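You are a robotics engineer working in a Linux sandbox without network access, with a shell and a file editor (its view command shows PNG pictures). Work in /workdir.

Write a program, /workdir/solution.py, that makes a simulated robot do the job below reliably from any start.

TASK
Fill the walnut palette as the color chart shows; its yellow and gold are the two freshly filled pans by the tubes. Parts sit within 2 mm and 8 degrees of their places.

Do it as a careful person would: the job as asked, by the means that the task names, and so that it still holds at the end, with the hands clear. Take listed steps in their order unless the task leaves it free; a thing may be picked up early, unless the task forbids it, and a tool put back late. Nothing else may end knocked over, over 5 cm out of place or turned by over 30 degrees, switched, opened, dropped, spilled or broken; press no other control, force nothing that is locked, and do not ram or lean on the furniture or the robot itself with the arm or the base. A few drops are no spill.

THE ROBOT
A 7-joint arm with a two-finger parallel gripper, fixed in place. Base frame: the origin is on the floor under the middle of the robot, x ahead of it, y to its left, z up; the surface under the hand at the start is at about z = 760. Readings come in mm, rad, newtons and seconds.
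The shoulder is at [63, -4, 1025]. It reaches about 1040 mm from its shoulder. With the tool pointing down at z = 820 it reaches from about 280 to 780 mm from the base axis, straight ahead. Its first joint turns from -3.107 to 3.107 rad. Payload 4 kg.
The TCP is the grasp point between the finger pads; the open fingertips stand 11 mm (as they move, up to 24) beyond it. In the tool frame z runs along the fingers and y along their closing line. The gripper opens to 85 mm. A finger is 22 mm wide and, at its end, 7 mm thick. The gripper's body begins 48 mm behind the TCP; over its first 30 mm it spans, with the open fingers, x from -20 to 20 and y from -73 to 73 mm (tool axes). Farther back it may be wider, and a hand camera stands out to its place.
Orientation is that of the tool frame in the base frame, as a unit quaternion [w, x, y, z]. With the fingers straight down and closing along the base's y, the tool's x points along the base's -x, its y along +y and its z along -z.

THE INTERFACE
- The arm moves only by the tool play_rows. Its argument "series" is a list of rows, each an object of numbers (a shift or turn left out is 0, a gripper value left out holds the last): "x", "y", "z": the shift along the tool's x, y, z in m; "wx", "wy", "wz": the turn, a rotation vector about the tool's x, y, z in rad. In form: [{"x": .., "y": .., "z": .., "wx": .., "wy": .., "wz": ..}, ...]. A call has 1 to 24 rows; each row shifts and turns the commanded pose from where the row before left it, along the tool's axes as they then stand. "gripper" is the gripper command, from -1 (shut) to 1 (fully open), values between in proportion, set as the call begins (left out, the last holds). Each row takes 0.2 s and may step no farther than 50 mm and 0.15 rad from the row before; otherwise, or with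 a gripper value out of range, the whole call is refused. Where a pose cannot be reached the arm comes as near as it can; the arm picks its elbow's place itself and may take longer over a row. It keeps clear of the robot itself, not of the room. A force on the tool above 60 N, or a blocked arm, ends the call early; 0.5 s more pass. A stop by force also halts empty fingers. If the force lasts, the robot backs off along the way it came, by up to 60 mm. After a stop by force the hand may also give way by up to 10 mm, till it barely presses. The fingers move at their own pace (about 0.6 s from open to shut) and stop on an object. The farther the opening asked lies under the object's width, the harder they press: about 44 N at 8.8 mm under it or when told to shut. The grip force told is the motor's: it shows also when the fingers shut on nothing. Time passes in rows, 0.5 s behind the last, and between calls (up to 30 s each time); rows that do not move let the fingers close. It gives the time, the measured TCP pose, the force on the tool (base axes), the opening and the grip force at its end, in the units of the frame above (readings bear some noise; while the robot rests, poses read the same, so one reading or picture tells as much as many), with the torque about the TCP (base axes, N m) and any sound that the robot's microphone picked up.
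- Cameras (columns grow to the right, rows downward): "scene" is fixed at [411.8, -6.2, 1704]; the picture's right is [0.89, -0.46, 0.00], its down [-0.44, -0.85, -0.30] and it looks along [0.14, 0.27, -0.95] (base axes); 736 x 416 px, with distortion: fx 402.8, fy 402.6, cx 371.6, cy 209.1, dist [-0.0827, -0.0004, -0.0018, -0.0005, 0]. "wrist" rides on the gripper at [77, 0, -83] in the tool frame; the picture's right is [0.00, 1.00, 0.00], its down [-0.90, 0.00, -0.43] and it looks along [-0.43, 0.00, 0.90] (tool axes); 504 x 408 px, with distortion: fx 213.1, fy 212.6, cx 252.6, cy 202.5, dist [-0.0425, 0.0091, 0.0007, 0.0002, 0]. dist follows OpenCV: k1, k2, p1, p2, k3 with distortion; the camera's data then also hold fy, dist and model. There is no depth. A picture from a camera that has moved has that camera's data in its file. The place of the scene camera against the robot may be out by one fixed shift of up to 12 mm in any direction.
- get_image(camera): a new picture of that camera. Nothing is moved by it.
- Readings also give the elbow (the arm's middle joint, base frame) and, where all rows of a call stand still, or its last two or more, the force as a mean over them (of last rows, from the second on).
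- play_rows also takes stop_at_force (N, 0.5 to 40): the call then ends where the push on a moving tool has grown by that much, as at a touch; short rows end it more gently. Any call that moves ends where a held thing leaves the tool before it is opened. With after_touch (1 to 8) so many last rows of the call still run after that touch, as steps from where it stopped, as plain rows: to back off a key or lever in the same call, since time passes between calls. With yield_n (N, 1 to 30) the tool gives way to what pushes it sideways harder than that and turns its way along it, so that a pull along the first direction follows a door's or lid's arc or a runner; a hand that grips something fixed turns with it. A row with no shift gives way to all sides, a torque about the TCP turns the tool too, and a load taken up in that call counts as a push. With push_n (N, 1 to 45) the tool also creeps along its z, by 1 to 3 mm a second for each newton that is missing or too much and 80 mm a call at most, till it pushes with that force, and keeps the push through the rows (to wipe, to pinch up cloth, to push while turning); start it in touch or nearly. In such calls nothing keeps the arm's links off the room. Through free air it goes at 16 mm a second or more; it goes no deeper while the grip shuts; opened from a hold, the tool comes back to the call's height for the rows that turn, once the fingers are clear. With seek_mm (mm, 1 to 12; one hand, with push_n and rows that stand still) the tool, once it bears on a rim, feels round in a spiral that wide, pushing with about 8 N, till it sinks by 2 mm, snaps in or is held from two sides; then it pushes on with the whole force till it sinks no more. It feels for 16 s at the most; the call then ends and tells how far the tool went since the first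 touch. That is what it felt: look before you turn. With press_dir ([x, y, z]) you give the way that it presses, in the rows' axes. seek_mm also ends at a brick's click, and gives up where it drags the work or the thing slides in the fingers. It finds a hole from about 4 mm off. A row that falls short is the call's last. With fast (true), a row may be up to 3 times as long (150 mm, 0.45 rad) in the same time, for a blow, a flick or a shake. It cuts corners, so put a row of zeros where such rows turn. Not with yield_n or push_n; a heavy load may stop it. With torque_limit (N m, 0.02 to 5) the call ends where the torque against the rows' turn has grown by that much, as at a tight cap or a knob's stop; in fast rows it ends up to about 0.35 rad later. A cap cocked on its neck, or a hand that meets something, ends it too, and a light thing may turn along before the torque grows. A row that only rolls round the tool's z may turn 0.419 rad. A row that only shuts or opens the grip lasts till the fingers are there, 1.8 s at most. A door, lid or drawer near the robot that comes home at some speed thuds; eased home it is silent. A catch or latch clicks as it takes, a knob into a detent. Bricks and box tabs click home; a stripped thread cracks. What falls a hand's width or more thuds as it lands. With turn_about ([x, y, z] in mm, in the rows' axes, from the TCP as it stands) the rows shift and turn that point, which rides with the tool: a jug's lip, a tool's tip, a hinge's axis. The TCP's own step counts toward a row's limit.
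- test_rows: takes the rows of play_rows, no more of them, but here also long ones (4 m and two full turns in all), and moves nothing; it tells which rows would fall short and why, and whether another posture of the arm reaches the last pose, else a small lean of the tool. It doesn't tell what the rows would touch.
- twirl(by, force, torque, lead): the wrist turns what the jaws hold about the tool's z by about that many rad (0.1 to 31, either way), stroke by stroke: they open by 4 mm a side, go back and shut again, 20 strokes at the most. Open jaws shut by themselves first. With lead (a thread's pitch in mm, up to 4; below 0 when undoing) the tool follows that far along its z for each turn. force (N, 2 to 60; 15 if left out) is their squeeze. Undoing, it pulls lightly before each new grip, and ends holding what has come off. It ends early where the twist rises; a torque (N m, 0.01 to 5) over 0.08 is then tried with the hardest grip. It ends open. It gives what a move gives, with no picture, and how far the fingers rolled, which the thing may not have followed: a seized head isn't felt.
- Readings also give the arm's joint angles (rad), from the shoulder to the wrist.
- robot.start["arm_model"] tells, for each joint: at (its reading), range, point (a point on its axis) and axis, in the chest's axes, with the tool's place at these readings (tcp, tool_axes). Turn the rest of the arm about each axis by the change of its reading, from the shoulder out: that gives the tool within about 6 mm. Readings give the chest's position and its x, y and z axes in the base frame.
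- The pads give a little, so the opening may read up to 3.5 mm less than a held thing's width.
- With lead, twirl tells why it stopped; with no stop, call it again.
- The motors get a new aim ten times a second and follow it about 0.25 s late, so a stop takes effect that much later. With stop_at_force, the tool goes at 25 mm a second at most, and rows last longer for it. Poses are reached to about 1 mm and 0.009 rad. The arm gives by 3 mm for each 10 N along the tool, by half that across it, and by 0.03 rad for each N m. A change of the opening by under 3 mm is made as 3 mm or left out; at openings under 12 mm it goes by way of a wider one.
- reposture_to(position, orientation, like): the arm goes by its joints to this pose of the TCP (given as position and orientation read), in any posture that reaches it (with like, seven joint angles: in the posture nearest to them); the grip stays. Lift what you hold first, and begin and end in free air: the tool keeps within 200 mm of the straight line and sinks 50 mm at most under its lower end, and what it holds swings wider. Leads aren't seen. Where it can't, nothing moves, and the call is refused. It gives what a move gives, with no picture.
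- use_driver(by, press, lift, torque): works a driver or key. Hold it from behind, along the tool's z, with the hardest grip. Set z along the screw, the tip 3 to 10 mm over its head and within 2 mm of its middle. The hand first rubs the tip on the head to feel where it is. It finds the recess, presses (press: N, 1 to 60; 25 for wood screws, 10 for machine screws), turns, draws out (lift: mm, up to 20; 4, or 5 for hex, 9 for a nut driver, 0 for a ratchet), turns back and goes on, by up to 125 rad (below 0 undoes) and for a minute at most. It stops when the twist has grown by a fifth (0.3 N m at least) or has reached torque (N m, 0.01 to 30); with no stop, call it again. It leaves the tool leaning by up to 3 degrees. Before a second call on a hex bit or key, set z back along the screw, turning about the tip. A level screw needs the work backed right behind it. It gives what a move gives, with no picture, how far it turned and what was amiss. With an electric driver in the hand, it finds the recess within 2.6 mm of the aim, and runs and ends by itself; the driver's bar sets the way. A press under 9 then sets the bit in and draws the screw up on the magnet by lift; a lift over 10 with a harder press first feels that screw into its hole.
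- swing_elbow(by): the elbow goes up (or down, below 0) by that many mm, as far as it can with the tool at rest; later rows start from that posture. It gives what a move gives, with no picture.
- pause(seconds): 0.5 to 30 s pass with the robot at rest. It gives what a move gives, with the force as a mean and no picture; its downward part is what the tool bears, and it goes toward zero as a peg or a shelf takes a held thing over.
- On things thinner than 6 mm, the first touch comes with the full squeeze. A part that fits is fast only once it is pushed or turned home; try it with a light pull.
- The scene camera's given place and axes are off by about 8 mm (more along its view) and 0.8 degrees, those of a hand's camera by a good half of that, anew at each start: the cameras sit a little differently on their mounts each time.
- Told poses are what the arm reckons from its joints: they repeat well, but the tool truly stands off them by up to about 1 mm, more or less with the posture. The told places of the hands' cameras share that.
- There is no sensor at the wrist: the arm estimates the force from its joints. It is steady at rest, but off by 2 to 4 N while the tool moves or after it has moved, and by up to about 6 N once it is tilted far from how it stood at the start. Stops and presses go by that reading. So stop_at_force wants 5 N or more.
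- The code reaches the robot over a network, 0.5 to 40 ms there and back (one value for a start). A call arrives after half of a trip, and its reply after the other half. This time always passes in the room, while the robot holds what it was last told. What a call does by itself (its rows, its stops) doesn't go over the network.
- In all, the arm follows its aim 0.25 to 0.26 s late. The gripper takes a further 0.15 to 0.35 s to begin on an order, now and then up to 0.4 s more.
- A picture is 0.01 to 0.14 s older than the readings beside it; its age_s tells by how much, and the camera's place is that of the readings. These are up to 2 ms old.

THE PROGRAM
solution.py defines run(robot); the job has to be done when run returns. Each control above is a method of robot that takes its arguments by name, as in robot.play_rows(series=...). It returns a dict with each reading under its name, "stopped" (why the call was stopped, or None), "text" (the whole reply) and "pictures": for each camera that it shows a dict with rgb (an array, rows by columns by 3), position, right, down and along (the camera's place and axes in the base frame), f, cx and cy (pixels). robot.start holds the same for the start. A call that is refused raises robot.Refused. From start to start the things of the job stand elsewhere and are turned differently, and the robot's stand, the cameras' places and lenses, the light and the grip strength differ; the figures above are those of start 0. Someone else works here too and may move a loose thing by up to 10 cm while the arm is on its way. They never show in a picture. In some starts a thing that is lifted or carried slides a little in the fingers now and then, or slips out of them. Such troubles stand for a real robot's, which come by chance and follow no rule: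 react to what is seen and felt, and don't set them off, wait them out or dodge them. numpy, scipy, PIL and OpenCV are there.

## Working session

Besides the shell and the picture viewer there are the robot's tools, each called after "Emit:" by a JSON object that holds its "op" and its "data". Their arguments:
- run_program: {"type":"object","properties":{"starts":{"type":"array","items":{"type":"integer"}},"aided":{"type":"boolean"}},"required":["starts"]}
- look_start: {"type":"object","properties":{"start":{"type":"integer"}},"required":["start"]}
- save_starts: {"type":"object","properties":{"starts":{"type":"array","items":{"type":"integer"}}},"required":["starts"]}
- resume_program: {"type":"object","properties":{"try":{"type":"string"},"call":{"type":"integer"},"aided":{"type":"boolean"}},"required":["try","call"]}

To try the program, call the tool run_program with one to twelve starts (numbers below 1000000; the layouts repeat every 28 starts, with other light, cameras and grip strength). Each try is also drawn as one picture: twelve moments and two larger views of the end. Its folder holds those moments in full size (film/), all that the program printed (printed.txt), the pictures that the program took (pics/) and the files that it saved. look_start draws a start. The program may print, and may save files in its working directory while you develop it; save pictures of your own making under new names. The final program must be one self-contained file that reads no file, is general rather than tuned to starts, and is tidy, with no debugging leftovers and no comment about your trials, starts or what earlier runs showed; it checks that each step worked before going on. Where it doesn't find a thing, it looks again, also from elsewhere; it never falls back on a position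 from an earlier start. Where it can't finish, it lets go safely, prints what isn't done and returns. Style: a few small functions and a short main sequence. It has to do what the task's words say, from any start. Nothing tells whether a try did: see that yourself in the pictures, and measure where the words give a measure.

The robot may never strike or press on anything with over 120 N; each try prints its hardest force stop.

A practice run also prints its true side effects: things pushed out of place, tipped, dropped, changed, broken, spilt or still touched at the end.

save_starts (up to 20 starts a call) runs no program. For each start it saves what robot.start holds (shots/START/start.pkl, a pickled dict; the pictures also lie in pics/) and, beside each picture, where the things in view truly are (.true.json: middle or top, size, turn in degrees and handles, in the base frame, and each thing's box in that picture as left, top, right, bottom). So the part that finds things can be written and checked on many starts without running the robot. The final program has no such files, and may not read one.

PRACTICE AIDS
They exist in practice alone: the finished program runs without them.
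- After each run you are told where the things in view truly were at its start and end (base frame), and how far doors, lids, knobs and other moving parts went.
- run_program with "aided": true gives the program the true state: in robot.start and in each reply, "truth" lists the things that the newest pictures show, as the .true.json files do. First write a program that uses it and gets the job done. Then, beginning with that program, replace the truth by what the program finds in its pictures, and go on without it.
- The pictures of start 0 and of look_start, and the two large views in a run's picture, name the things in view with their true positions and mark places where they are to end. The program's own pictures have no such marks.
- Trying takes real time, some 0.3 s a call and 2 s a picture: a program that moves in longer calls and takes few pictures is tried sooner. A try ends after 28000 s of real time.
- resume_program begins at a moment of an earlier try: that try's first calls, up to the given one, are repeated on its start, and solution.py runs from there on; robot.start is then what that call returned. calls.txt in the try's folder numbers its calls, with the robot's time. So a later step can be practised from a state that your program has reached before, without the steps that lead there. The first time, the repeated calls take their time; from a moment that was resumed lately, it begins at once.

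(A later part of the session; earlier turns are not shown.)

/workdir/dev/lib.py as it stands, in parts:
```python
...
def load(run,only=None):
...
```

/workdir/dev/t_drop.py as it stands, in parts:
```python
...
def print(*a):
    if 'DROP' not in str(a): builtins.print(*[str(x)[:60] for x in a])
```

View /tmp/a.png

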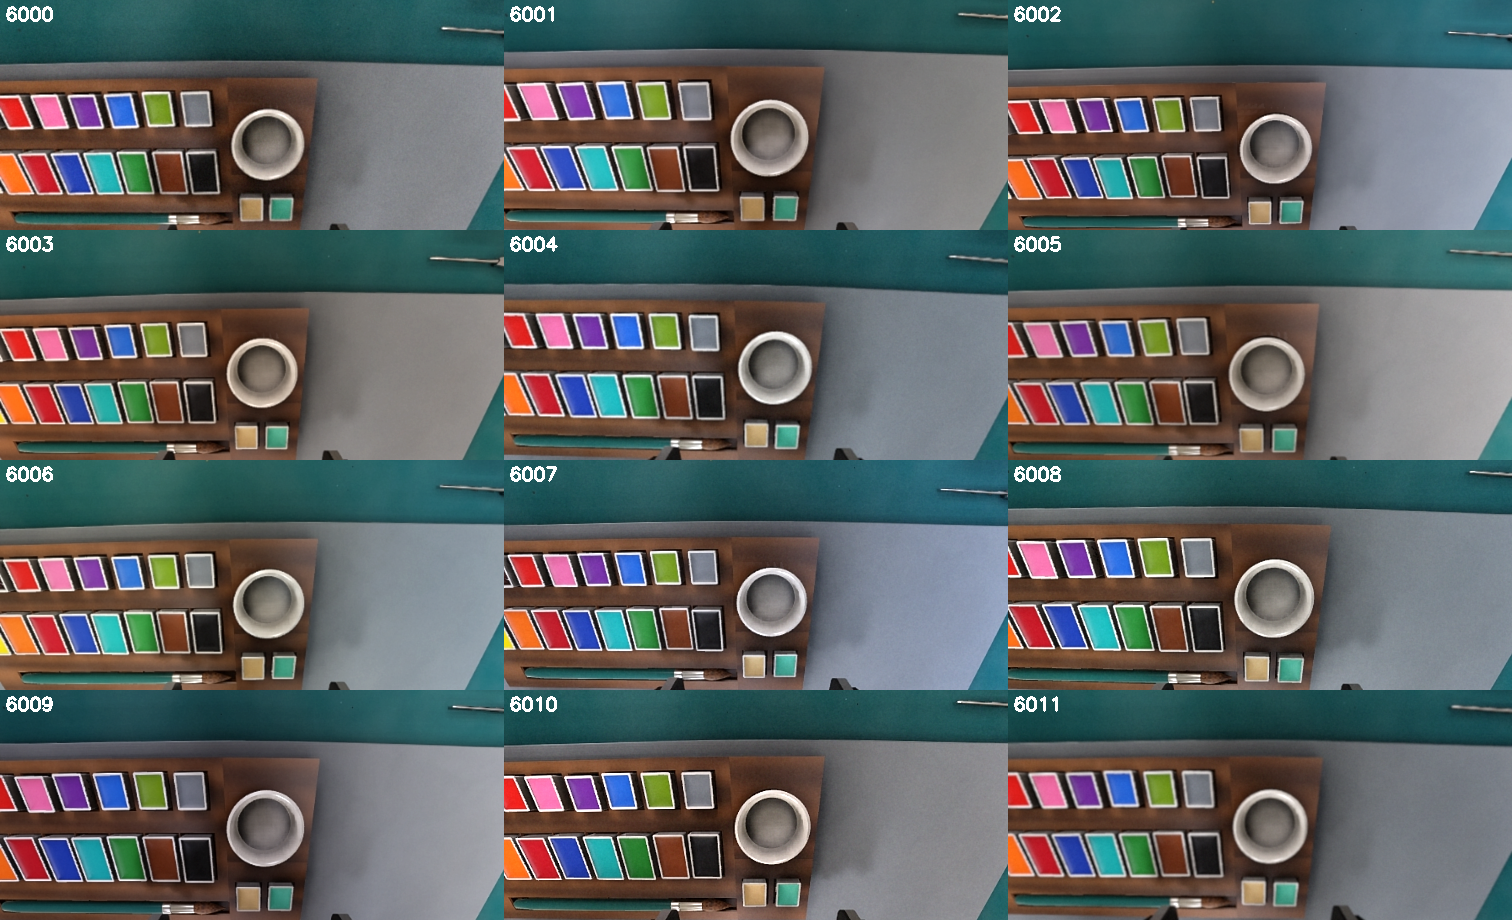

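View /workdir/runs/049_start6007/film.png

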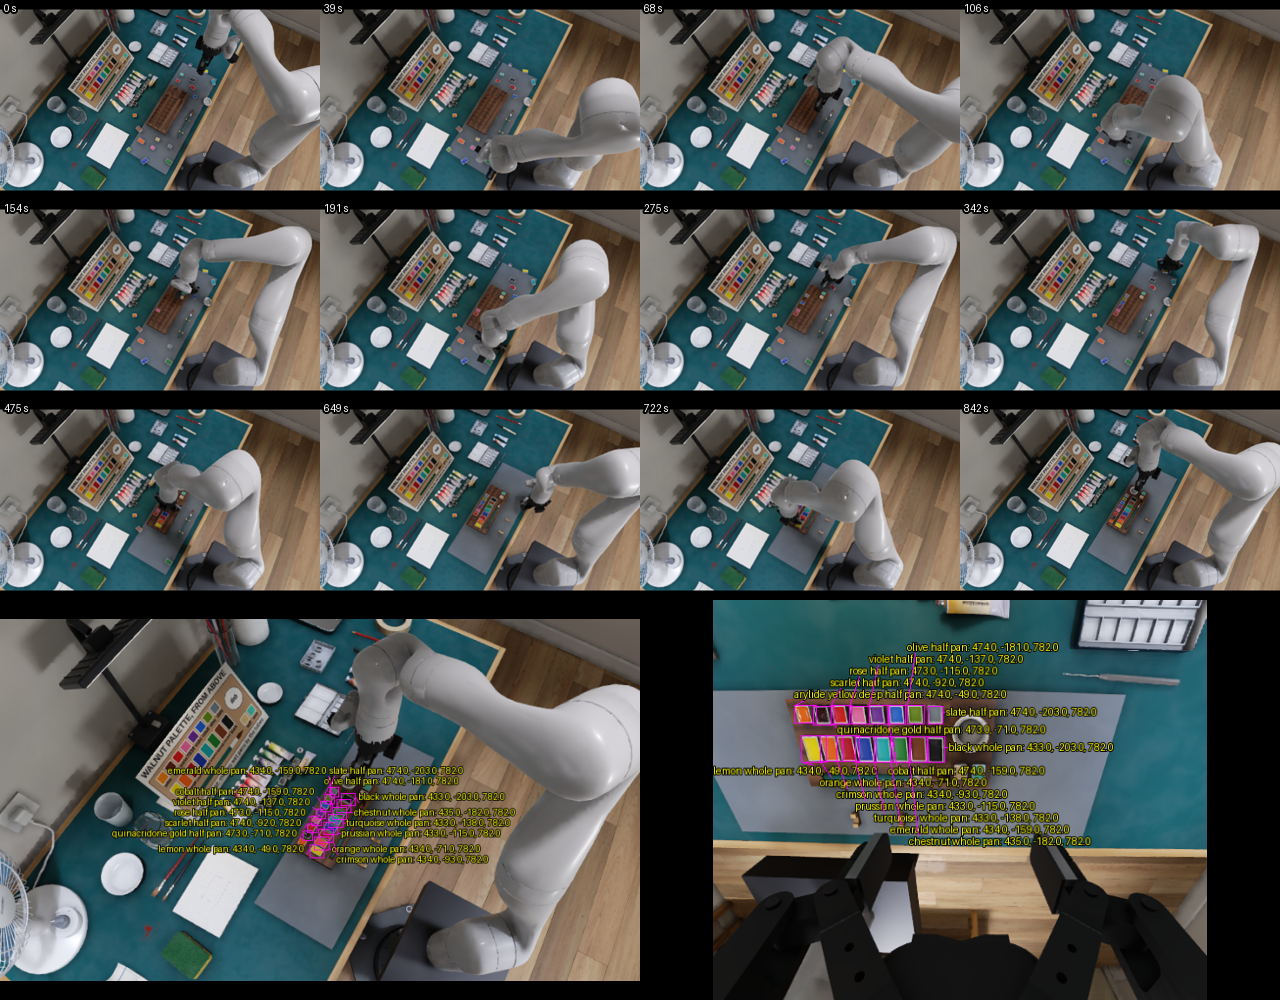

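Emit:
{"op": "run_program", "data": {"starts": [6012,6013,6014,6015,6016,6017,6018,6019,6020,6021,6022,6023]}}

```text
start 6012: the program ran to its end; ended at 681 s after 511 calls; force stops 0; side effects: none; picture: runs/050_start6012/film.png
truly, at the start (base frame, mm): arylide yellow deep half pan middle [522.0, 447.0, 765.0], turned -117.0 degrees; quinacridone gold half pan middle [588.0, 404.0, 765.0], turned 80.0 degrees; scarlet half pan middle [656.0, 218.0, 771.0], turned 46.0 degrees; rose half pan middle [348.0, 411.0, 771.0], turned 105.0 degrees; violet half pan middle [761.0, 139.0, 768.0], turned -11.0 degrees; cobalt half pan middle [564.0, 126.0, 771.0], turned 43.0 degrees; olive half pan middle [336.0, 526.0, 770.0], turned 8.0 degrees; slate half pan middle [338.0, 352.0, 771.0], turned 47.0 degrees; lemon whole pan middle [638.0, 77.0, 771.0], turned 36.0 degrees; orange whole pan middle [398.0, 476.0, 771.0], turned 42.0 degrees; crimson whole pan middle [611.0, 173.0, 771.0], turned 48.0 degrees; prussian whole pan middle [306.0, 462.0, 771.0], turned 28.0 degrees; turquoise whole pan middle [581.0, 82.0, 771.0], turned -131.0 degrees; emerald whole pan middle [253.0, 372.0, 771.0], turned -23.0 degrees; chestnut whole pan middle [430.0, 444.0, 771.0], turned 36.0 degrees; black whole pan middle [643.0, 141.0, 771.0], turned 54.0 degrees
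truly, at the end (base frame, mm): arylide yellow deep half pan middle [476.0, 407.0, 782.0], turned -134.0 degrees; quinacridone gold half pan middle [491.0, 391.0, 782.0], turned 45.0 degrees; scarlet half pan middle [506.0, 376.0, 782.0], turned 46.0 degrees; rose half pan middle [522.0, 359.0, 782.0], turned 46.0 degrees; violet half pan middle [538.0, 345.0, 782.0], turned 45.0 degrees; cobalt half pan middle [553.0, 329.0, 782.0], turned -135.0 degrees; olive half pan middle [569.0, 313.0, 782.0], turned 45.0 degrees; slate half pan middle [585.0, 297.0, 782.0], turned 46.0 degrees; lemon whole pan middle [447.0, 377.0, 782.0], turned 45.0 degrees; orange whole pan middle [463.0, 363.0, 782.0], turned -134.0 degrees; crimson whole pan middle [478.0, 347.0, 782.0], turned 45.0 degrees; prussian whole pan middle [494.0, 331.0, 782.0], turned -135.0 degrees; turquoise whole pan middle [510.0, 315.0, 782.0], turned -135.0 degrees; emerald whole pan middle [525.0, 301.0, 782.0], turned 45.0 degrees; chestnut whole pan middle [541.0, 285.0, 782.0], turned 45.0 degrees; black whole pan middle [557.0, 269.0, 782.0], turned -135.0 degrees
The palette is filled.

start 6013: the program ran to its end; ended at 717 s after 524 calls; force stops 0; side effects: none; picture: runs/050_start6013/film.png
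truly, at the start (base frame, mm): arylide yellow deep half pan middle [492.0, 338.0, 765.0], turned 41.0 degrees; quinacridone gold half pan middle [540.0, 310.0, 765.0], turned -162.0 degrees; scarlet half pan middle [656.0, 76.0, 771.0], turned 46.0 degrees; rose half pan middle [353.0, 289.0, 771.0], turned 42.0 degrees; violet half pan middle [758.0, 1.0, 769.0], turned 159.0 degrees; cobalt half pan middle [566.0, -27.0, 771.0], turned -30.0 degrees; olive half pan middle [382.0, 380.0, 771.0], turned 84.0 degrees; slate half pan middle [305.0, 165.0, 768.0], turned -146.0 degrees; lemon whole pan middle [655.0, -74.0, 771.0], turned -102.0 degrees; orange whole pan middle [398.0, 334.0, 771.0], turned 42.0 degrees; crimson whole pan middle [611.0, 31.0, 771.0], turned 48.0 degrees; prussian whole pan middle [294.0, 287.0, 771.0], turned 24.0 degrees; turquoise whole pan middle [596.0, -47.0, 771.0], turned 37.0 degrees; emerald whole pan middle [275.0, 237.0, 771.0], turned -77.0 degrees; chestnut whole pan middle [430.0, 303.0, 771.0], turned 36.0 degrees; black whole pan middle [643.0, -1.0, 771.0], turned 54.0 degrees
truly, at the end (base frame, mm): arylide yellow deep half pan middle [476.0, 265.0, 782.0], turned 43.0 degrees; quinacridone gold half pan middle [492.0, 250.0, 782.0], turned 44.0 degrees; scarlet half pan middle [507.0, 234.0, 782.0], turned 45.0 degrees; rose half pan middle [523.0, 218.0, 782.0], turned -136.0 degrees; violet half pan middle [538.0, 203.0, 782.0], turned -136.0 degrees; cobalt half pan middle [554.0, 187.0, 782.0], turned 44.0 degrees; olive half pan middle [570.0, 172.0, 782.0], turned -135.0 degrees; slate half pan middle [585.0, 156.0, 782.0], turned 44.0 degrees; lemon whole pan middle [447.0, 237.0, 782.0], turned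 -136.0 degrees; orange whole pan middle [463.0, 221.0, 782.0], turned -136.0 degrees; crimson whole pan middle [479.0, 205.0, 782.0], turned 44.0 degrees; prussian whole pan middle [495.0, 190.0, 782.0], turned -136.0 degrees; turquoise whole pan middle [510.0, 175.0, 782.0], turned 44.0 degrees; emerald whole pan middle [525.0, 159.0, 782.0], turned 44.0 degrees; chestnut whole pan middle [540.0, 143.0, 782.0], turned 44.0 degrees; black whole pan middle [556.0, 127.0, 782.0], turned -136.0 degrees
The palette is filled.

start 6014: the program ran to its end; ended at 681 s after 506 calls; force stops 0; side effects: none; picture: runs/050_start6014/film.png
truly, at the start (base frame, mm): arylide yellow deep half pan middle [542.0, 17.0, 765.0], turned 140.0 degrees; quinacridone gold half pan middle [562.0, -94.0, 765.0], turned -120.0 degrees; scarlet half pan middle [468.0, -260.0, 771.0], turned 1.0 degrees; rose half pan middle [404.0, 105.0, 771.0], turned -3.0 degrees; violet half pan middle [468.0, -350.0, 771.0], turned -2.0 degrees; cobalt half pan middle [358.0, -290.0, 771.0], turned 62.0 degrees; olive half pan middle [504.0, 176.0, 770.0], turned -4.0 degrees; slate half pan middle [338.0, 60.0, 771.0], turned 2.0 degrees; lemon whole pan middle [404.0, -350.0, 771.0], turned 3.0 degrees; orange whole pan middle [453.0, 133.0, 771.0], turned 8.0 degrees; crimson whole pan middle [404.0, -260.0, 771.0], turned 3.0 degrees; prussian whole pan middle [404.0, 150.0, 771.0], turned -7.0 degrees; turquoise whole pan middle [318.0, -324.0, 771.0], turned -83.0 degrees; emerald whole pan middle [281.0, 124.0, 769.0], turned 119.0 degrees; chestnut whole pan middle [472.0, 90.0, 771.0], turned -63.0 degrees; black whole pan middle [404.0, -305.0, 771.0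], turned 9.0 degrees
truly, at the end (base frame, mm): arylide yellow deep half pan middle [474.0, 1.0, 782.0], turned 0.0 degrees; quinacridone gold half pan middle [474.0, -21.0, 782.0], turned -180.0 degrees; scarlet half pan middle [474.0, -43.0, 782.0], turned 0.0 degrees; rose half pan middle [474.0, -65.0, 782.0], turned 179.0 degrees; violet half pan middle [474.0, -87.0, 782.0], turned 0.0 degrees; cobalt half pan middle [474.0, -109.0, 782.0], turned -180.0 degrees; olive half pan middle [474.0, -132.0, 782.0], turned 0.0 degrees; slate half pan middle [474.0, -153.0, 782.0], turned 0.0 degrees; lemon whole pan middle [434.0, 0.0, 782.0], turned 0.0 degrees; orange whole pan middle [434.0, -22.0, 782.0], turned 180.0 degrees; crimson whole pan middle [434.0, -42.0, 782.0], turned 0.0 degrees; prussian whole pan middle [433.0, -65.0, 782.0], turned -180.0 degrees; turquoise whole pan middle [434.0, -86.0, 782.0], turned -180.0 degrees; emerald whole pan middle [434.0, -109.0, 782.0], turned 180.0 degrees; chestnut whole pan middle [434.0, -132.0, 782.0], turned 0.0 degrees; black whole pan middle [434.0, -154.0, 782.0], turned 180.0 degrees
The palette is filled.

start 6015: the program ran to its end; ended at 761 s after 566 calls; force stops 0; side effects: pan quinred tipped; pan quinred was pushed out of place; picture: runs/050_start6015/film.png
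truly, at the start (base frame, mm): arylide yellow deep half pan middle [518.0, 342.0, 765.0], turned -8.0 degrees; quinacridone gold half pan middle [522.0, 395.0, 765.0], turned 57.0 degrees; scarlet half pan middle [609.0, 161.0, 771.0], turned 0.0 degrees; rose half pan middle [282.0, 360.0, 771.0], turned 42.0 degrees; violet half pan middle [649.0, 84.0, 771.0], turned 43.0 degrees; cobalt half pan middle [471.0, 78.0, 771.0], turned -123.0 degrees; olive half pan middle [315.0, 468.0, 770.0], turned -72.0 degrees; slate half pan middle [233.0, 234.0, 768.0], turned -76.0 degrees; lemon whole pan middle [614.0, 21.0, 771.0], turned 81.0 degrees; orange whole pan middle [310.0, 402.0, 771.0], turned 151.0 degrees; crimson whole pan middle [540.0, 102.0, 771.0], turned 48.0 degrees; prussian whole pan middle [250.0, 392.0, 771.0], turned 38.0 degrees; turquoise whole pan middle [541.0, 19.0, 771.0], turned -94.0 degrees; emerald whole pan middle [194.0, 308.0, 771.0], turned -58.0 degrees; chestnut whole pan middle [359.0, 373.0, 771.0], turned 36.0 degrees; black whole pan middle [572.0, 70.0, 771.0], turned 54.0 degrees
truly, at the end (base frame, mm): arylide yellow deep half pan middle [404.0, 336.0, 782.0], turned -136.0 degrees; quinacridone gold half pan middle [420.0, 321.0, 782.0], turned -135.0 degrees; scarlet half pan middle [436.0, 305.0, 782.0], turned -135.0 degrees; rose half pan middle [452.0, 290.0, 782.0], turned -135.0 degrees; violet half pan middle [468.0, 274.0, 782.0], turned 45.0 degrees; cobalt half pan middle [483.0, 258.0, 782.0], turned 45.0 degrees; olive half pan middle [499.0, 243.0, 782.0], turned 45.0 degrees; slate half pan middle [514.0, 227.0, 782.0], turned 44.0 degrees; lemon whole pan middle [376.0, 308.0, 782.0], turned 45.0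 degrees; orange whole pan middle [393.0, 292.0, 782.0], turned 45.0 degrees; crimson whole pan middle [408.0, 276.0, 782.0], turned 44.0 degrees; prussian whole pan middle [423.0, 261.0, 782.0], turned -136.0 degrees; turquoise whole pan middle [440.0, 246.0, 782.0], turned -135.0 degrees; emerald whole pan middle [455.0, 230.0, 782.0], turned 45.0 degrees; chestnut whole pan middle [470.0, 214.0, 782.0], turned 45.0 degrees; black whole pan middle [486.0, 199.0, 782.0], turned -135.0 degrees
The palette is filled.

start 6016: the program ran to its end; ended at 654 s after 495 calls; force stops 0; side effects: none; picture: runs/050_start6016/film.png
truly, at the start (base frame, mm): arylide yellow deep half pan middle [547.0, 430.0, 765.0], turned -169.0 degrees; quinacridone gold half pan middle [586.0, 398.0, 765.0], turned 105.0 degrees; scarlet half pan middle [691.0, 193.0, 771.0], turned -51.0 degrees; rose half pan middle [388.0, 395.0, 771.0], turned 42.0 degrees; violet half pan middle [755.0, 119.0, 771.0], turned 43.0 degrees; cobalt half pan middle [575.0, 53.0, 771.0], turned -12.0 degrees; olive half pan middle [370.0, 475.0, 771.0], turned 172.0 degrees; slate half pan middle [373.0, 317.0, 771.0], turned 47.0 degrees; lemon whole pan middle [698.0, 3.0, 769.0], turned -11.0 degrees; orange whole pan middle [433.0, 441.0, 771.0], turned 42.0 degrees; crimson whole pan middle [646.0, 137.0, 771.0], turned 48.0 degrees; prussian whole pan middle [356.0, 427.0, 771.0], turned 38.0 degrees; turquoise whole pan middle [631.0, 59.0, 771.0], turned 37.0 degrees; emerald whole pan middle [312.0, 313.0, 771.0], turned -49.0 degrees; chestnut whole pan middle [465.0, 409.0, 771.0], turned 36.0 degrees; black whole pan middle [678.0, 106.0, 771.0], turned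 54.0 degrees
truly, at the end (base frame, mm): arylide yellow deep half pan middle [511.0, 371.0, 782.0], turned 45.0 degrees; quinacridone gold half pan middle [527.0, 356.0, 782.0], turned 47.0 degrees; scarlet half pan middle [542.0, 341.0, 782.0], turned -135.0 degrees; rose half pan middle [558.0, 325.0, 782.0], turned -136.0 degrees; violet half pan middle [573.0, 310.0, 782.0], turned 46.0 degrees; cobalt half pan middle [589.0, 293.0, 782.0], turned 46.0 degrees; olive half pan middle [605.0, 278.0, 782.0], turned -135.0 degrees; slate half pan middle [620.0, 262.0, 782.0], turned -134.0 degrees; lemon whole pan middle [483.0, 343.0, 782.0], turned 46.0 degrees; orange whole pan middle [498.0, 327.0, 782.0], turned -134.0 degrees; crimson whole pan middle [514.0, 313.0, 782.0], turned 46.0 degrees; prussian whole pan middle [530.0, 296.0, 782.0], turned -134.0 degrees; turquoise whole pan middle [546.0, 281.0, 782.0], turned 45.0 degrees; emerald whole pan middle [561.0, 265.0, 782.0], turned 45.0 degrees; chestnut whole pan middle [576.0, 250.0, 782.0], turned 46.0 degrees; black whole pan middle [592.0, 234.0, 782.0], turned -134.0 degrees
The palette is filled.

start 6017: the program ran to its end; ended at 759 s after 561 calls; force stops 0; side effects: none; picture: runs/050_start6017/film.png
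truly, at the start (base frame, mm): arylide yellow deep half pan middle [538.0, 301.0, 765.0], turned -67.0 degrees; quinacridone gold half pan middle [477.0, 401.0, 765.0], turned 15.0 degrees; scarlet half pan middle [615.0, 163.0, 771.0], turned 142.0 degrees; rose half pan middle [282.0, 360.0, 771.0], turned 42.0 degrees; violet half pan middle [651.0, 34.0, 769.0], turned -120.0 degrees; cobalt half pan middle [457.0, 45.0, 771.0], turned -159.0 degrees; olive half pan middle [283.0, 411.0, 771.0], turned 136.0 degrees; slate half pan middle [266.0, 247.0, 771.0], turned 109.0 degrees; lemon whole pan middle [604.0, 38.0, 771.0], turned 48.0 degrees; orange whole pan middle [327.0, 405.0, 771.0], turned 42.0 degrees; crimson whole pan middle [540.0, 102.0, 771.0], turned 48.0 degrees; prussian whole pan middle [250.0, 392.0, 771.0], turned 38.0 degrees; turquoise whole pan middle [515.0, -29.0, 771.0], turned -102.0 degrees; emerald whole pan middle [199.0, 286.0, 771.0], turned 0.0 degrees; chestnut whole pan middle [359.0, 373.0, 771.0], turned 36.0 degrees; black whole pan middle [572.0, 70.0, 771.0], turned 54.0 degrees
truly, at the end (base frame, mm): arylide yellow deep half pan middle [405.0, 336.0, 782.0], turned -135.0 degrees; quinacridone gold half pan middle [420.0, 321.0, 782.0], turned -135.0 degrees; scarlet half pan middle [436.0, 305.0, 782.0], turned 45.0 degrees; rose half pan middle [452.0, 290.0, 782.0], turned -135.0 degrees; violet half pan middle [468.0, 274.0, 782.0], turned -135.0 degrees; cobalt half pan middle [483.0, 258.0, 782.0], turned 43.0 degrees; olive half pan middle [498.0, 243.0, 782.0], turned 45.0 degrees; slate half pan middle [514.0, 227.0, 782.0], turned -135.0 degrees; lemon whole pan middle [377.0, 308.0, 782.0], turned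 45.0 degrees; orange whole pan middle [392.0, 293.0, 782.0], turned -135.0 degrees; crimson whole pan middle [408.0, 277.0, 782.0], turned 45.0 degrees; prussian whole pan middle [423.0, 261.0, 782.0], turned -135.0 degrees; turquoise whole pan middle [439.0, 246.0, 782.0], turned -134.0 degrees; emerald whole pan middle [454.0, 230.0, 782.0], turned 45.0 degrees; chestnut whole pan middle [470.0, 215.0, 782.0], turned 45.0 degrees; black whole pan middle [485.0, 198.0, 782.0], turned -135.0 degrees
The palette is filled.

start 6018: the program ran to its end; ended at 727 s after 545 calls; force stops 0; side effects: none; picture: runs/050_start6018/film.png
truly, at the start (base frame, mm): arylide yellow deep half pan middle [477.0, 427.0, 765.0], turned 83.0 degrees; quinacridone gold half pan middle [425.0, 477.0, 765.0], turned 105.0 degrees; scarlet half pan middle [573.0, 275.0, 771.0], turned 173.0 degrees; rose half pan middle [247.0, 466.0, 771.0], turned 42.0 degrees; violet half pan middle [598.0, 191.0, 771.0], turned 77.0 degrees; cobalt half pan middle [446.0, 110.0, 771.0], turned 121.0 degrees; olive half pan middle [247.0, 578.0, 770.0], turned 20.0 degrees; slate half pan middle [232.0, 388.0, 771.0], turned 47.0 degrees; lemon whole pan middle [606.0, 130.0, 769.0], turned 147.0 degrees; orange whole pan middle [280.0, 528.0, 771.0], turned -152.0 degrees; crimson whole pan middle [505.0, 208.0, 771.0], turned 48.0 degrees; prussian whole pan middle [188.0, 523.0, 769.0], turned -11.0 degrees; turquoise whole pan middle [490.0, 130.0, 771.0], turned 37.0 degrees; emerald whole pan middle [183.0, 404.0, 771.0], turned 157.0 degrees; chestnut whole pan middle [337.0, 487.0, 771.0], turned -121.0 degrees; black whole pan middle [537.0, 176.0,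 771.0], turned 54.0 degrees
truly, at the end (base frame, mm): arylide yellow deep half pan middle [369.0, 443.0, 782.0], turned 45.0 degrees; quinacridone gold half pan middle [385.0, 426.0, 782.0], turned 45.0 degrees; scarlet half pan middle [400.0, 411.0, 782.0], turned 45.0 degrees; rose half pan middle [416.0, 395.0, 782.0], turned -135.0 degrees; violet half pan middle [432.0, 380.0, 782.0], turned 45.0 degrees; cobalt half pan middle [447.0, 365.0, 782.0], turned -135.0 degrees; olive half pan middle [463.0, 349.0, 782.0], turned 45.0 degrees; slate half pan middle [478.0, 333.0, 782.0], turned 45.0 degrees; lemon whole pan middle [340.0, 414.0, 782.0], turned -135.0 degrees; orange whole pan middle [356.0, 398.0, 782.0], turned 45.0 degrees; crimson whole pan middle [372.0, 383.0, 782.0], turned 45.0 degrees; prussian whole pan middle [388.0, 367.0, 782.0], turned -134.0 degrees; turquoise whole pan middle [403.0, 351.0, 782.0], turned 45.0 degrees; emerald whole pan middle [419.0, 335.0, 782.0], turned -134.0 degrees; chestnut whole pan middle [435.0, 320.0, 782.0], turned -135.0 degrees; black whole pan middle [450.0, 305.0, 782.0], turned -135.0 degrees
The palette is filled.

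start 6019: the program ran to its end; ended at 701 s after 522 calls; force stops 0; side effects: none; picture: runs/050_start6019/film.png
truly, at the start (base frame, mm): arylide yellow deep half pan middle [451.0, 391.0, 765.0], turned -137.0 degrees; quinacridone gold half pan middle [451.0, 465.0, 765.0], turned 57.0 degrees; scarlet half pan middle [515.0, 218.0, 771.0], turned 46.0 degrees; rose half pan middle [241.0, 453.0, 771.0], turned -95.0 degrees; violet half pan middle [578.0, 154.0, 771.0], turned 43.0 degrees; cobalt half pan middle [429.0, 148.0, 771.0], turned -11.0 degrees; olive half pan middle [225.0, 508.0, 771.0], turned 54.0 degrees; slate half pan middle [147.0, 321.0, 768.0], turned -68.0 degrees; lemon whole pan middle [554.0, 117.0, 771.0], turned -111.0 degrees; orange whole pan middle [274.0, 511.0, 769.0], turned 138.0 degrees; crimson whole pan middle [470.0, 173.0, 771.0], turned 48.0 degrees; prussian whole pan middle [196.0, 487.0, 771.0], turned 123.0 degrees; turquoise whole pan middle [429.0, 58.0, 771.0], turned 79.0 degrees; emerald whole pan middle [176.0, 405.0, 771.0], turned 56.0 degrees; chestnut whole pan middle [301.0, 450.0, 771.0], turned -142.0 degrees; black whole pan middle [501.0, 141.0, 771.0], turned 54.0 degrees
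truly, at the end (base frame, mm): arylide yellow deep half pan middle [335.0, 406.0, 782.0], turned 44.0 degrees; quinacridone gold half pan middle [350.0, 391.0, 782.0], turned -136.0 degrees; scarlet half pan middle [365.0, 375.0, 782.0], turned 45.0 degrees; rose half pan middle [381.0, 360.0, 782.0], turned -135.0 degrees; violet half pan middle [396.0, 345.0, 782.0], turned 45.0 degrees; cobalt half pan middle [412.0, 329.0, 782.0], turned 45.0 degrees; olive half pan middle [428.0, 313.0, 782.0], turned 45.0 degrees; slate half pan middle [444.0, 297.0, 782.0], turned 45.0 degrees; lemon whole pan middle [306.0, 378.0, 782.0], turned -136.0 degrees; orange whole pan middle [321.0, 363.0, 782.0], turned 45.0 degrees; crimson whole pan middle [337.0, 347.0, 782.0], turned 45.0 degrees; prussian whole pan middle [353.0, 331.0, 782.0], turned 45.0 degrees; turquoise whole pan middle [368.0, 316.0, 782.0], turned 45.0 degrees; emerald whole pan middle [384.0, 301.0, 782.0], turned 44.0 degrees; chestnut whole pan middle [399.0, 285.0, 782.0], turned -136.0 degrees; black whole pan middle [415.0, 269.0, 782.0], turned -136.0 degrees
The palette is filled.

start 6020: the program ran to its end; ended at 759 s after 567 calls; force stops 0; side effects: none; picture: runs/050_start6020/film.png
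truly, at the start (base frame, mm): arylide yellow deep half pan middle [545.0, 505.0, 765.0], turned 105.0 degrees; quinacridone gold half pan middle [515.0, 465.0, 765.0], turned 61.0 degrees; scarlet half pan middle [700.0, 229.0, 769.0], turned -119.0 degrees; rose half pan middle [335.0, 410.0, 771.0], turned 125.0 degrees; violet half pan middle [742.0, 139.0, 771.0], turned 20.0 degrees; cobalt half pan middle [583.0, 141.0, 771.0], turned 4.0 degrees; olive half pan middle [360.0, 530.0, 771.0], turned 64.0 degrees; slate half pan middle [349.0, 323.0, 771.0], turned 146.0 degrees; lemon whole pan middle [689.0, 83.0, 771.0], turned -77.0 degrees; orange whole pan middle [398.0, 476.0, 771.0], turned 42.0 degrees; crimson whole pan middle [611.0, 173.0, 771.0], turned 48.0 degrees; prussian whole pan middle [307.0, 474.0, 771.0], turned 38.0 degrees; turquoise whole pan middle [596.0, 94.0, 771.0], turned 37.0 degrees; emerald whole pan middle [303.0, 352.0, 771.0], turned -37.0 degrees; chestnut whole pan middle [430.0, 444.0, 771.0], turned 36.0 degrees; black whole pan middle [643.0, 141.0, 771.0], turned 54.0 degrees
truly, at the end (base frame, mm): arylide yellow deep half pan middle [475.0, 407.0, 782.0], turned 45.0 degrees; quinacridone gold half pan middle [491.0, 392.0, 782.0], turned 45.0 degrees; scarlet half pan middle [507.0, 376.0, 782.0], turned -135.0 degrees; rose half pan middle [522.0, 360.0, 782.0], turned 45.0 degrees; violet half pan middle [538.0, 344.0, 782.0], turned 45.0 degrees; cobalt half pan middle [553.0, 329.0, 782.0], turned 45.0 degrees; olive half pan middle [569.0, 314.0, 782.0], turned -135.0 degrees; slate half pan middle [585.0, 298.0, 782.0], turned -135.0 degrees; lemon whole pan middle [447.0, 379.0, 782.0], turned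 -135.0 degrees; orange whole pan middle [463.0, 363.0, 782.0], turned -135.0 degrees; crimson whole pan middle [479.0, 347.0, 782.0], turned 45.0 degrees; prussian whole pan middle [494.0, 331.0, 782.0], turned -135.0 degrees; turquoise whole pan middle [509.0, 316.0, 782.0], turned 45.0 degrees; emerald whole pan middle [525.0, 301.0, 782.0], turned 45.0 degrees; chestnut whole pan middle [540.0, 285.0, 782.0], turned 45.0 degrees; black whole pan middle [556.0, 270.0, 782.0], turned -135.0 degrees
rose: a move fell short (stopped in row 5: the held thing left the tool; the commanded pose is now the measured one)
violet: a move fell short (stopped in row 4: the held thing left the tool; the commanded pose is now the measured one)
The palette is filled.

start 6021: the program ran to its end; ended at 826 s after 611 calls; force stops 0; side effects: none; picture: runs/050_start6021/film.png
truly, at the start (base frame, mm): arylide yellow deep half pan middle [474.0, 543.0, 765.0], turned -175.0 degrees; quinacridone gold half pan middle [581.0, 423.0, 765.0], turned -46.0 degrees; scarlet half pan middle [621.0, 253.0, 771.0], turned 46.0 degrees; rose half pan middle [317.0, 466.0, 771.0], turned 42.0 degrees; violet half pan middle [726.0, 174.0, 768.0], turned 76.0 degrees; cobalt half pan middle [467.0, 142.0, 768.0], turned -177.0 degrees; olive half pan middle [321.0, 564.0, 771.0], turned -123.0 degrees; slate half pan middle [311.0, 407.0, 771.0], turned 155.0 degrees; lemon whole pan middle [663.0, 146.0, 771.0], turned -38.0 degrees; orange whole pan middle [363.0, 511.0, 771.0], turned 42.0 degrees; crimson whole pan middle [576.0, 208.0, 771.0], turned 48.0 degrees; prussian whole pan middle [277.0, 504.0, 771.0], turned 27.0 degrees; turquoise whole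 pan middle [561.0, 130.0, 771.0], turned 37.0 degrees; emerald whole pan middle [235.0, 390.0, 771.0], turned 41.0 degrees; chestnut whole pan middle [428.0, 502.0, 769.0], turned -117.0 degrees; black whole pan middle [607.0, 176.0, 771.0], turned 54.0 degrees
truly, at the end (base frame, mm): arylide yellow deep half pan middle [440.0, 443.0, 782.0], turned 45.0 degrees; quinacridone gold half pan middle [456.0, 427.0, 782.0], turned -134.0 degrees; scarlet half pan middle [471.0, 411.0, 782.0], turned 45.0 degrees; rose half pan middle [487.0, 396.0, 782.0], turned -136.0 degrees; violet half pan middle [503.0, 380.0, 782.0], turned -135.0 degrees; cobalt half pan middle [518.0, 365.0, 782.0], turned -135.0 degrees; olive half pan middle [534.0, 349.0, 782.0], turned -134.0 degrees; slate half pan middle [549.0, 334.0, 782.0], turned -135.0 degrees; lemon whole pan middle [411.0, 414.0, 782.0], turned -135.0 degrees; orange whole pan middle [427.0, 398.0, 782.0], turned -135.0 degrees; crimson whole pan middle [442.0, 383.0, 782.0], turned 45.0 degrees; prussian whole pan middle [458.0, 367.0, 782.0], turned -134.0 degrees; turquoise whole pan middle [474.0, 352.0, 782.0], turned 45.0 degrees; emerald whole pan middle [490.0, 336.0, 782.0], turned 46.0 degrees; chestnut whole pan middle [505.0, 320.0, 782.0], turned -134.0 degrees; black whole pan middle [521.0, 304.0, 782.0], turned -134.0 degrees
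violet: a move fell short (stopped in row 11: the held thing left the tool; the commanded pose is now the measured one)
The palette is filled.

start 6022: the program ran to its end; ended at 911 s after 683 calls; force stops 0; side effects: none; picture: runs/050_start6022/film.png
truly, at the start (base frame, mm): arylide yellow deep half pan middle [486.0, 370.0, 765.0], turned 159.0 degrees; quinacridone gold half pan middle [592.0, 324.0, 765.0], turned 57.0 degrees; scarlet half pan middle [686.0, 107.0, 768.0], turned -58.0 degrees; rose half pan middle [364.0, 284.0, 771.0], turned 145.0 degrees; violet half pan middle [733.0, 6.0, 771.0], turned 170.0 degrees; cobalt half pan middle [528.0, -42.0, 771.0], turned 145.0 degrees; olive half pan middle [366.0, 366.0, 771.0], turned 54.0 degrees; slate half pan middle [306.0, 182.0, 771.0], turned -172.0 degrees; lemon whole pan middle [692.0, -50.0, 771.0], turned 90.0 degrees; orange whole pan middle [398.0, 335.0, 771.0], turned 42.0 degrees; crimson whole pan middle [611.0, 31.0, 771.0], turned 48.0 degrees; prussian whole pan middle [310.0, 357.0, 770.0], turned 32.0 degrees; turquoise whole pan middle [564.0, -71.0, 771.0], turned 107.0 degrees; emerald whole pan middle [306.0, 243.0, 771.0], turned 51.0 degrees; chestnut whole pan middle [430.0, 303.0, 771.0], turned 36.0 degrees; black whole pan middle [643.0, 0.0, 771.0], turned 54.0 degrees
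truly, at the end (base frame, mm): arylide yellow deep half pan middle [475.0, 265.0, 782.0], turned 46.0 degrees; quinacridone gold half pan middle [491.0, 250.0, 782.0], turned 45.0 degrees; scarlet half pan middle [507.0, 234.0, 782.0], turned -135.0 degrees; rose half pan middle [522.0, 218.0, 782.0], turned 45.0 degrees; violet half pan middle [538.0, 203.0, 782.0], turned -135.0 degrees; cobalt half pan middle [553.0, 188.0, 782.0], turned -135.0 degrees; olive half pan middle [569.0, 172.0, 782.0], turned -135.0 degrees; slate half pan middle [584.0, 156.0, 782.0], turned -135.0 degrees; lemon whole pan middle [447.0, 237.0, 782.0], turned 45.0 degrees; orange whole pan middle [463.0, 222.0, 782.0], turned -135.0 degrees; crimson whole pan middle [478.0, 206.0, 782.0], turned 45.0 degrees; prussian whole pan middle [493.0, 190.0, 782.0], turned -135.0 degrees; turquoise whole pan middle [510.0, 174.0, 782.0], turned 45.0 degrees; emerald whole pan middle [525.0, 160.0, 782.0], turned -135.0 degrees; chestnut whole pan middle [541.0, 144.0, 782.0], turned 45.0 degrees; black whole pan middle [556.0, 128.0, 782.0], turned -134.0 degrees
violet: a move fell short (stopped in row 7: the held thing left the tool; the commanded pose is now the measured one)
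yellow: it is not seen in its place
The palette is filled.

start 6023: the program ran to its end; ended at 775 s after 571 calls; force stops 0; side effects: none; picture: runs/050_start6023/film.png
truly, at the start (base frame, mm): arylide yellow deep half pan middle [452.0, 498.0, 765.0], turned 89.0 degrees; quinacridone gold half pan middle [501.0, 424.0, 765.0], turned 13.0 degrees; scarlet half pan middle [550.0, 253.0, 771.0], turned 46.0 degrees; rose half pan middle [209.0, 433.0, 771.0], turned -150.0 degrees; violet half pan middle [618.0, 143.0, 769.0], turned -48.0 degrees; cobalt half pan middle [426.0, 158.0, 771.0], turned -124.0 degrees; olive half pan middle [215.0, 535.0, 771.0], turned -125.0 degrees; slate half pan middle [215.0, 333.0, 769.0], turned 52.0 degrees; lemon whole pan middle [571.0, 116.0, 771.0], turned 18.0 degrees; orange whole pan middle [271.0, 484.0, 771.0], turned 63.0 degrees; crimson whole pan middle [505.0, 208.0, 771.0], turned 48.0 degrees; prussian whole pan middle [167.0, 501.0, 769.0], turned 12.0 degrees; turquoise whole pan middle [507.0, 108.0, 771.0], turned -73.0 degrees; emerald whole pan middle [148.0, 406.0, 771.0], turned -25.0 degrees; chestnut whole pan middle [324.0, 479.0, 771.0], turned 36.0 degrees; black whole pan middle [537.0, 176.0, 771.0], turned 54.0 degrees
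truly, at the end (base frame, mm): arylide yellow deep half pan middle [370.0, 442.0, 782.0], turned 44.0 degrees; quinacridone gold half pan middle [385.0, 426.0, 782.0], turned -137.0 degrees; scarlet half pan middle [400.0, 411.0, 782.0], turned 45.0 degrees; rose half pan middle [417.0, 395.0, 782.0], turned 44.0 degrees; violet half pan middle [432.0, 380.0, 782.0], turned 45.0 degrees; cobalt half pan middle [448.0, 364.0, 782.0], turned 45.0 degrees; olive half pan middle [463.0, 349.0, 782.0], turned -135.0 degrees; slate half pan middle [478.0, 333.0, 782.0], turned 45.0 degrees; lemon whole pan middle [341.0, 413.0, 782.0], turned 45.0 degrees; orange whole pan middle [357.0, 398.0, 782.0], turned -136.0 degrees; crimson whole pan middle [372.0, 382.0, 782.0], turned 44.0 degrees; prussian whole pan middle [388.0, 367.0, 782.0], turned -136.0 degrees; turquoise whole pan middle [404.0, 352.0, 782.0], turned -136.0 degrees; emerald whole pan middle [419.0, 336.0, 782.0], turned 45.0 degrees; chestnut whole pan middle [435.0, 320.0, 782.0], turned 44.0 degrees; black whole pan middle [451.0, 305.0, 782.0], turned -136.0 degrees
black: it does not go into its place
The palette is filled.
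```

```bash
cd /workdir; ls runs/050_start6015/pics/*wrist.png | wc -l; ls runs/050_start6015/pics | grep png | tr '\n' ' ' | sed 's/_wrist.png//g'; python3 - <<'EOF'
import json,glob
for s in (27,55,83):
    pass
f=sorted(glob.glob('/workdir/shots/*/pics/*scene*.true.json'))
print(len(f), f[:3])
import os
for g in f:
    st=int(g.split('/')[3])
    if st%28==6015%28:
        d=json.load(open(g)); d=d if isinstance(d,list) else d.get('things',d)
        print(st,len(d),[ (t['name'],t['centre']) for t in d if 'quin' in t['name'] or 'aryl' in t['name']])
EOF
cat runs/050_start6015/pics/$(ls runs/050_start6015/pics | grep json | tail -1)
```

```text
122
000_scene.png 000 004 007 009 012 014 016 026 028 031 033 036 038 041 043 045 048 050 053 064 073 077 081 092 101 105 107 118 128 131 133 144 152 155 157 166 174 176 179 187 195 197 206 215 217 219 228 236 238 247 256 258 260 270 277 279 288 296 298 300 309 317 320 322 330 339 341 343 351 359 363 365 374 383 385 387 395 404 406 408 416 424 427 429 438 446 450 452 461 469 473 475 477 485 493 495 497 499 501 510 518 520 522 524 533 541 543 545 554 562 564 566 575 584 586 595 603 605 607 609 611 613 88 ['/workdir/shots/0/pics/000_scene.true.json', '/workdir/shots/1/pics/000_scene.true.json', '/workdir/shots/10/pics/000_scene.true.json']
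23 16 [('arylide yellow deep half pan', [518.0, 342.0, 765.0]), ('quinacridone gold half pan', [522.0, 395.0, 765.0])]
3019 16 [('arylide yellow deep half pan', [518.0, 342.0, 765.0]), ('quinacridone gold half pan', [522.0, 395.0, 765.0])]
{"position": [545.3, 214.0, 911.3], "right": [0.7042, -0.7099, 0.0066], "down": [-0.642, -0.6328, 0.4329], "along": [-0.3031, -0.3091, -0.9014], "f": 213.1, "cx": 252.6, "cy": 202.5, "fy": 212.6, "dist": [-0.0425, 0.0091, 0.0007, 0.0002, 0], "model": "radial", "age_s": 0.088}
```

View /workdir/runs/050_start6015/film.png

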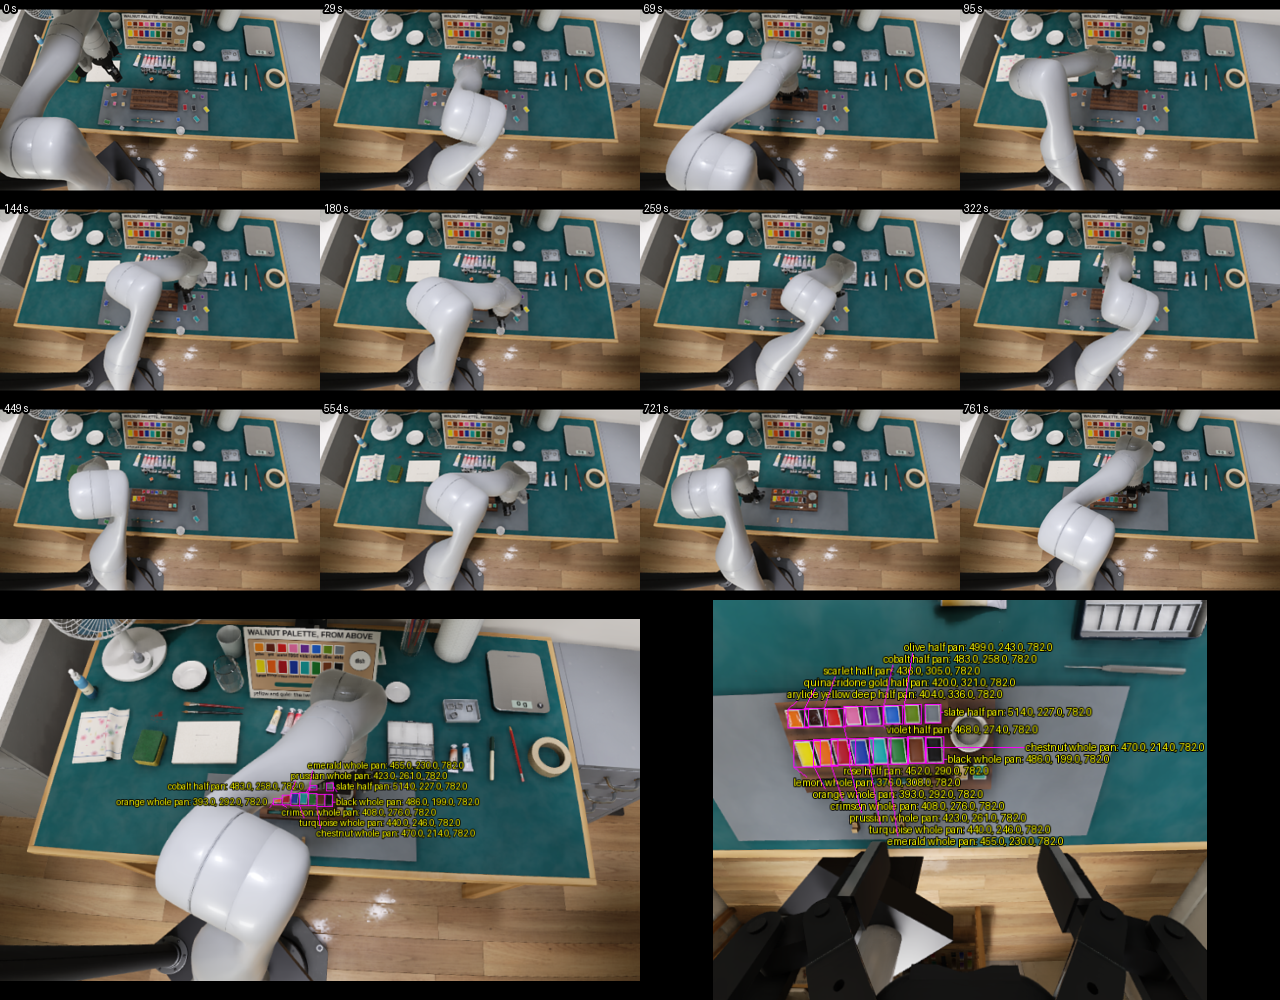

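```bash
cd /workdir; cat > /tmp/pp.py <<'EOF'
import sys,cv2,numpy as np
run=sys.argv[1]; ims=[]
for n in sys.argv[2:]:
    im=cv2.imread(f'/workdir/runs/{run}/pics/{int(n):03d}_wrist.png')[:290]
    im=np.clip(im*(110/im.mean())**0.6,0,255).astype(np.uint8)
    cv2.putText(im,n,(5,20),0,0.6,(255,255,255),2); ims.append(im)
ims+=[0*ims[0]]*(-len(ims)%3)
cv2.imwrite('/tmp/a.png',np.vstack([np.hstack(ims[i:i+3]) for i in range(0,len(ims),3)]))
EOF
python3 /tmp/pp.py 050_start6015 522 524 533 541 543 545 554 562 564 566 575 584; grep -n "get_image" runs/050_start6015/calls.txt | tail -24 | cut -d: -f2 | awk '{printf "%s@%s ", $1,$2}'
```

```text
456@612.1 464@626.2 472@637.1 474@638.4 476@639.6 478@641.0 486@658.2 494@667.2 496@669.7 498@671.3 506@684.7 514@694.0 516@695.5 518@697.0 527@712.6 535@725.0 537@726.3 546@740.8 554@749.5 556@753.1 558@754.5 560@755.9 562@757.3 564@758.6 
```

View /tmp/a.png

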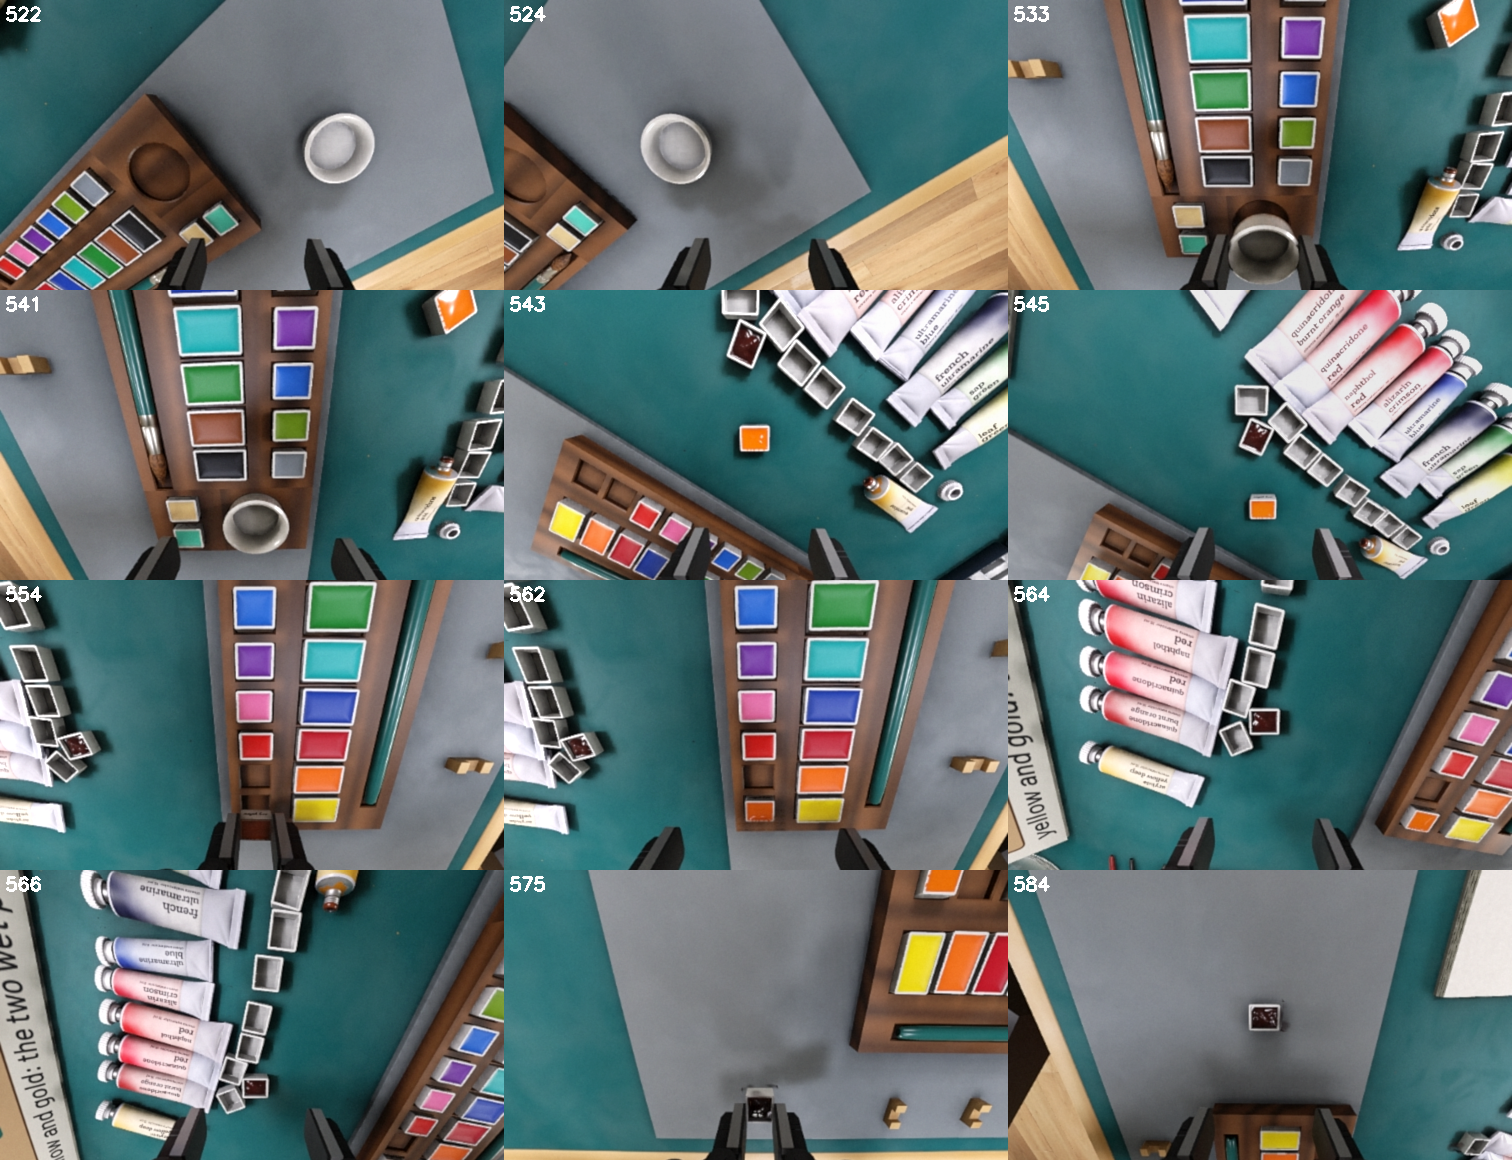

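```bash
cd /workdir; cat > /tmp/pp2.py <<'EOF'
import cv2,numpy as np
run='050_start6015'; ims=[]
for n,(x,y) in ((564,(250,140)),(566,(245,205)),(562,(70,170)),(595,(70,170)),(603,(70,170)),(605,(252,100))):
    im=cv2.imread(f'/workdir/runs/{run}/pics/{int(n):03d}_wrist.png')
    r=70 if n<600 and n!=595 else 110
    x0=max(x-r,0);y0=max(y-r,0); im=cv2.resize(im[y0:y0+2*r,x0:x0+2*r],(450,450),interpolation=cv2.INTER_CUBIC)
    cv2.putText(im,str(n),(5,20),0,0.6,(255,255,255),2); ims.append(im)
cv2.imwrite('/tmp/a.png',np.vstack([np.hstack(ims[i:i+3]) for i in range(0,len(ims),3)]))
EOF
python3 /tmp/pp2.py; sed -n 516,530p runs/050_start6015/calls.txt
```

```text
516 695.5 s get_image
517 697.0 s play_rows
518 697.0 s get_image
519 700.8 s play_rows
520 702.1 s play_rows
521 703.2 s play_rows
522 704.7 s play_rows
523 706.0 s play_rows
524 707.5 s play_rows
525 709.1 s play_rows
526 712.6 s play_rows
527 712.6 s get_image
528 714.7 s play_rows
529 716.9 s play_rows
530 717.6 s play_rows
```

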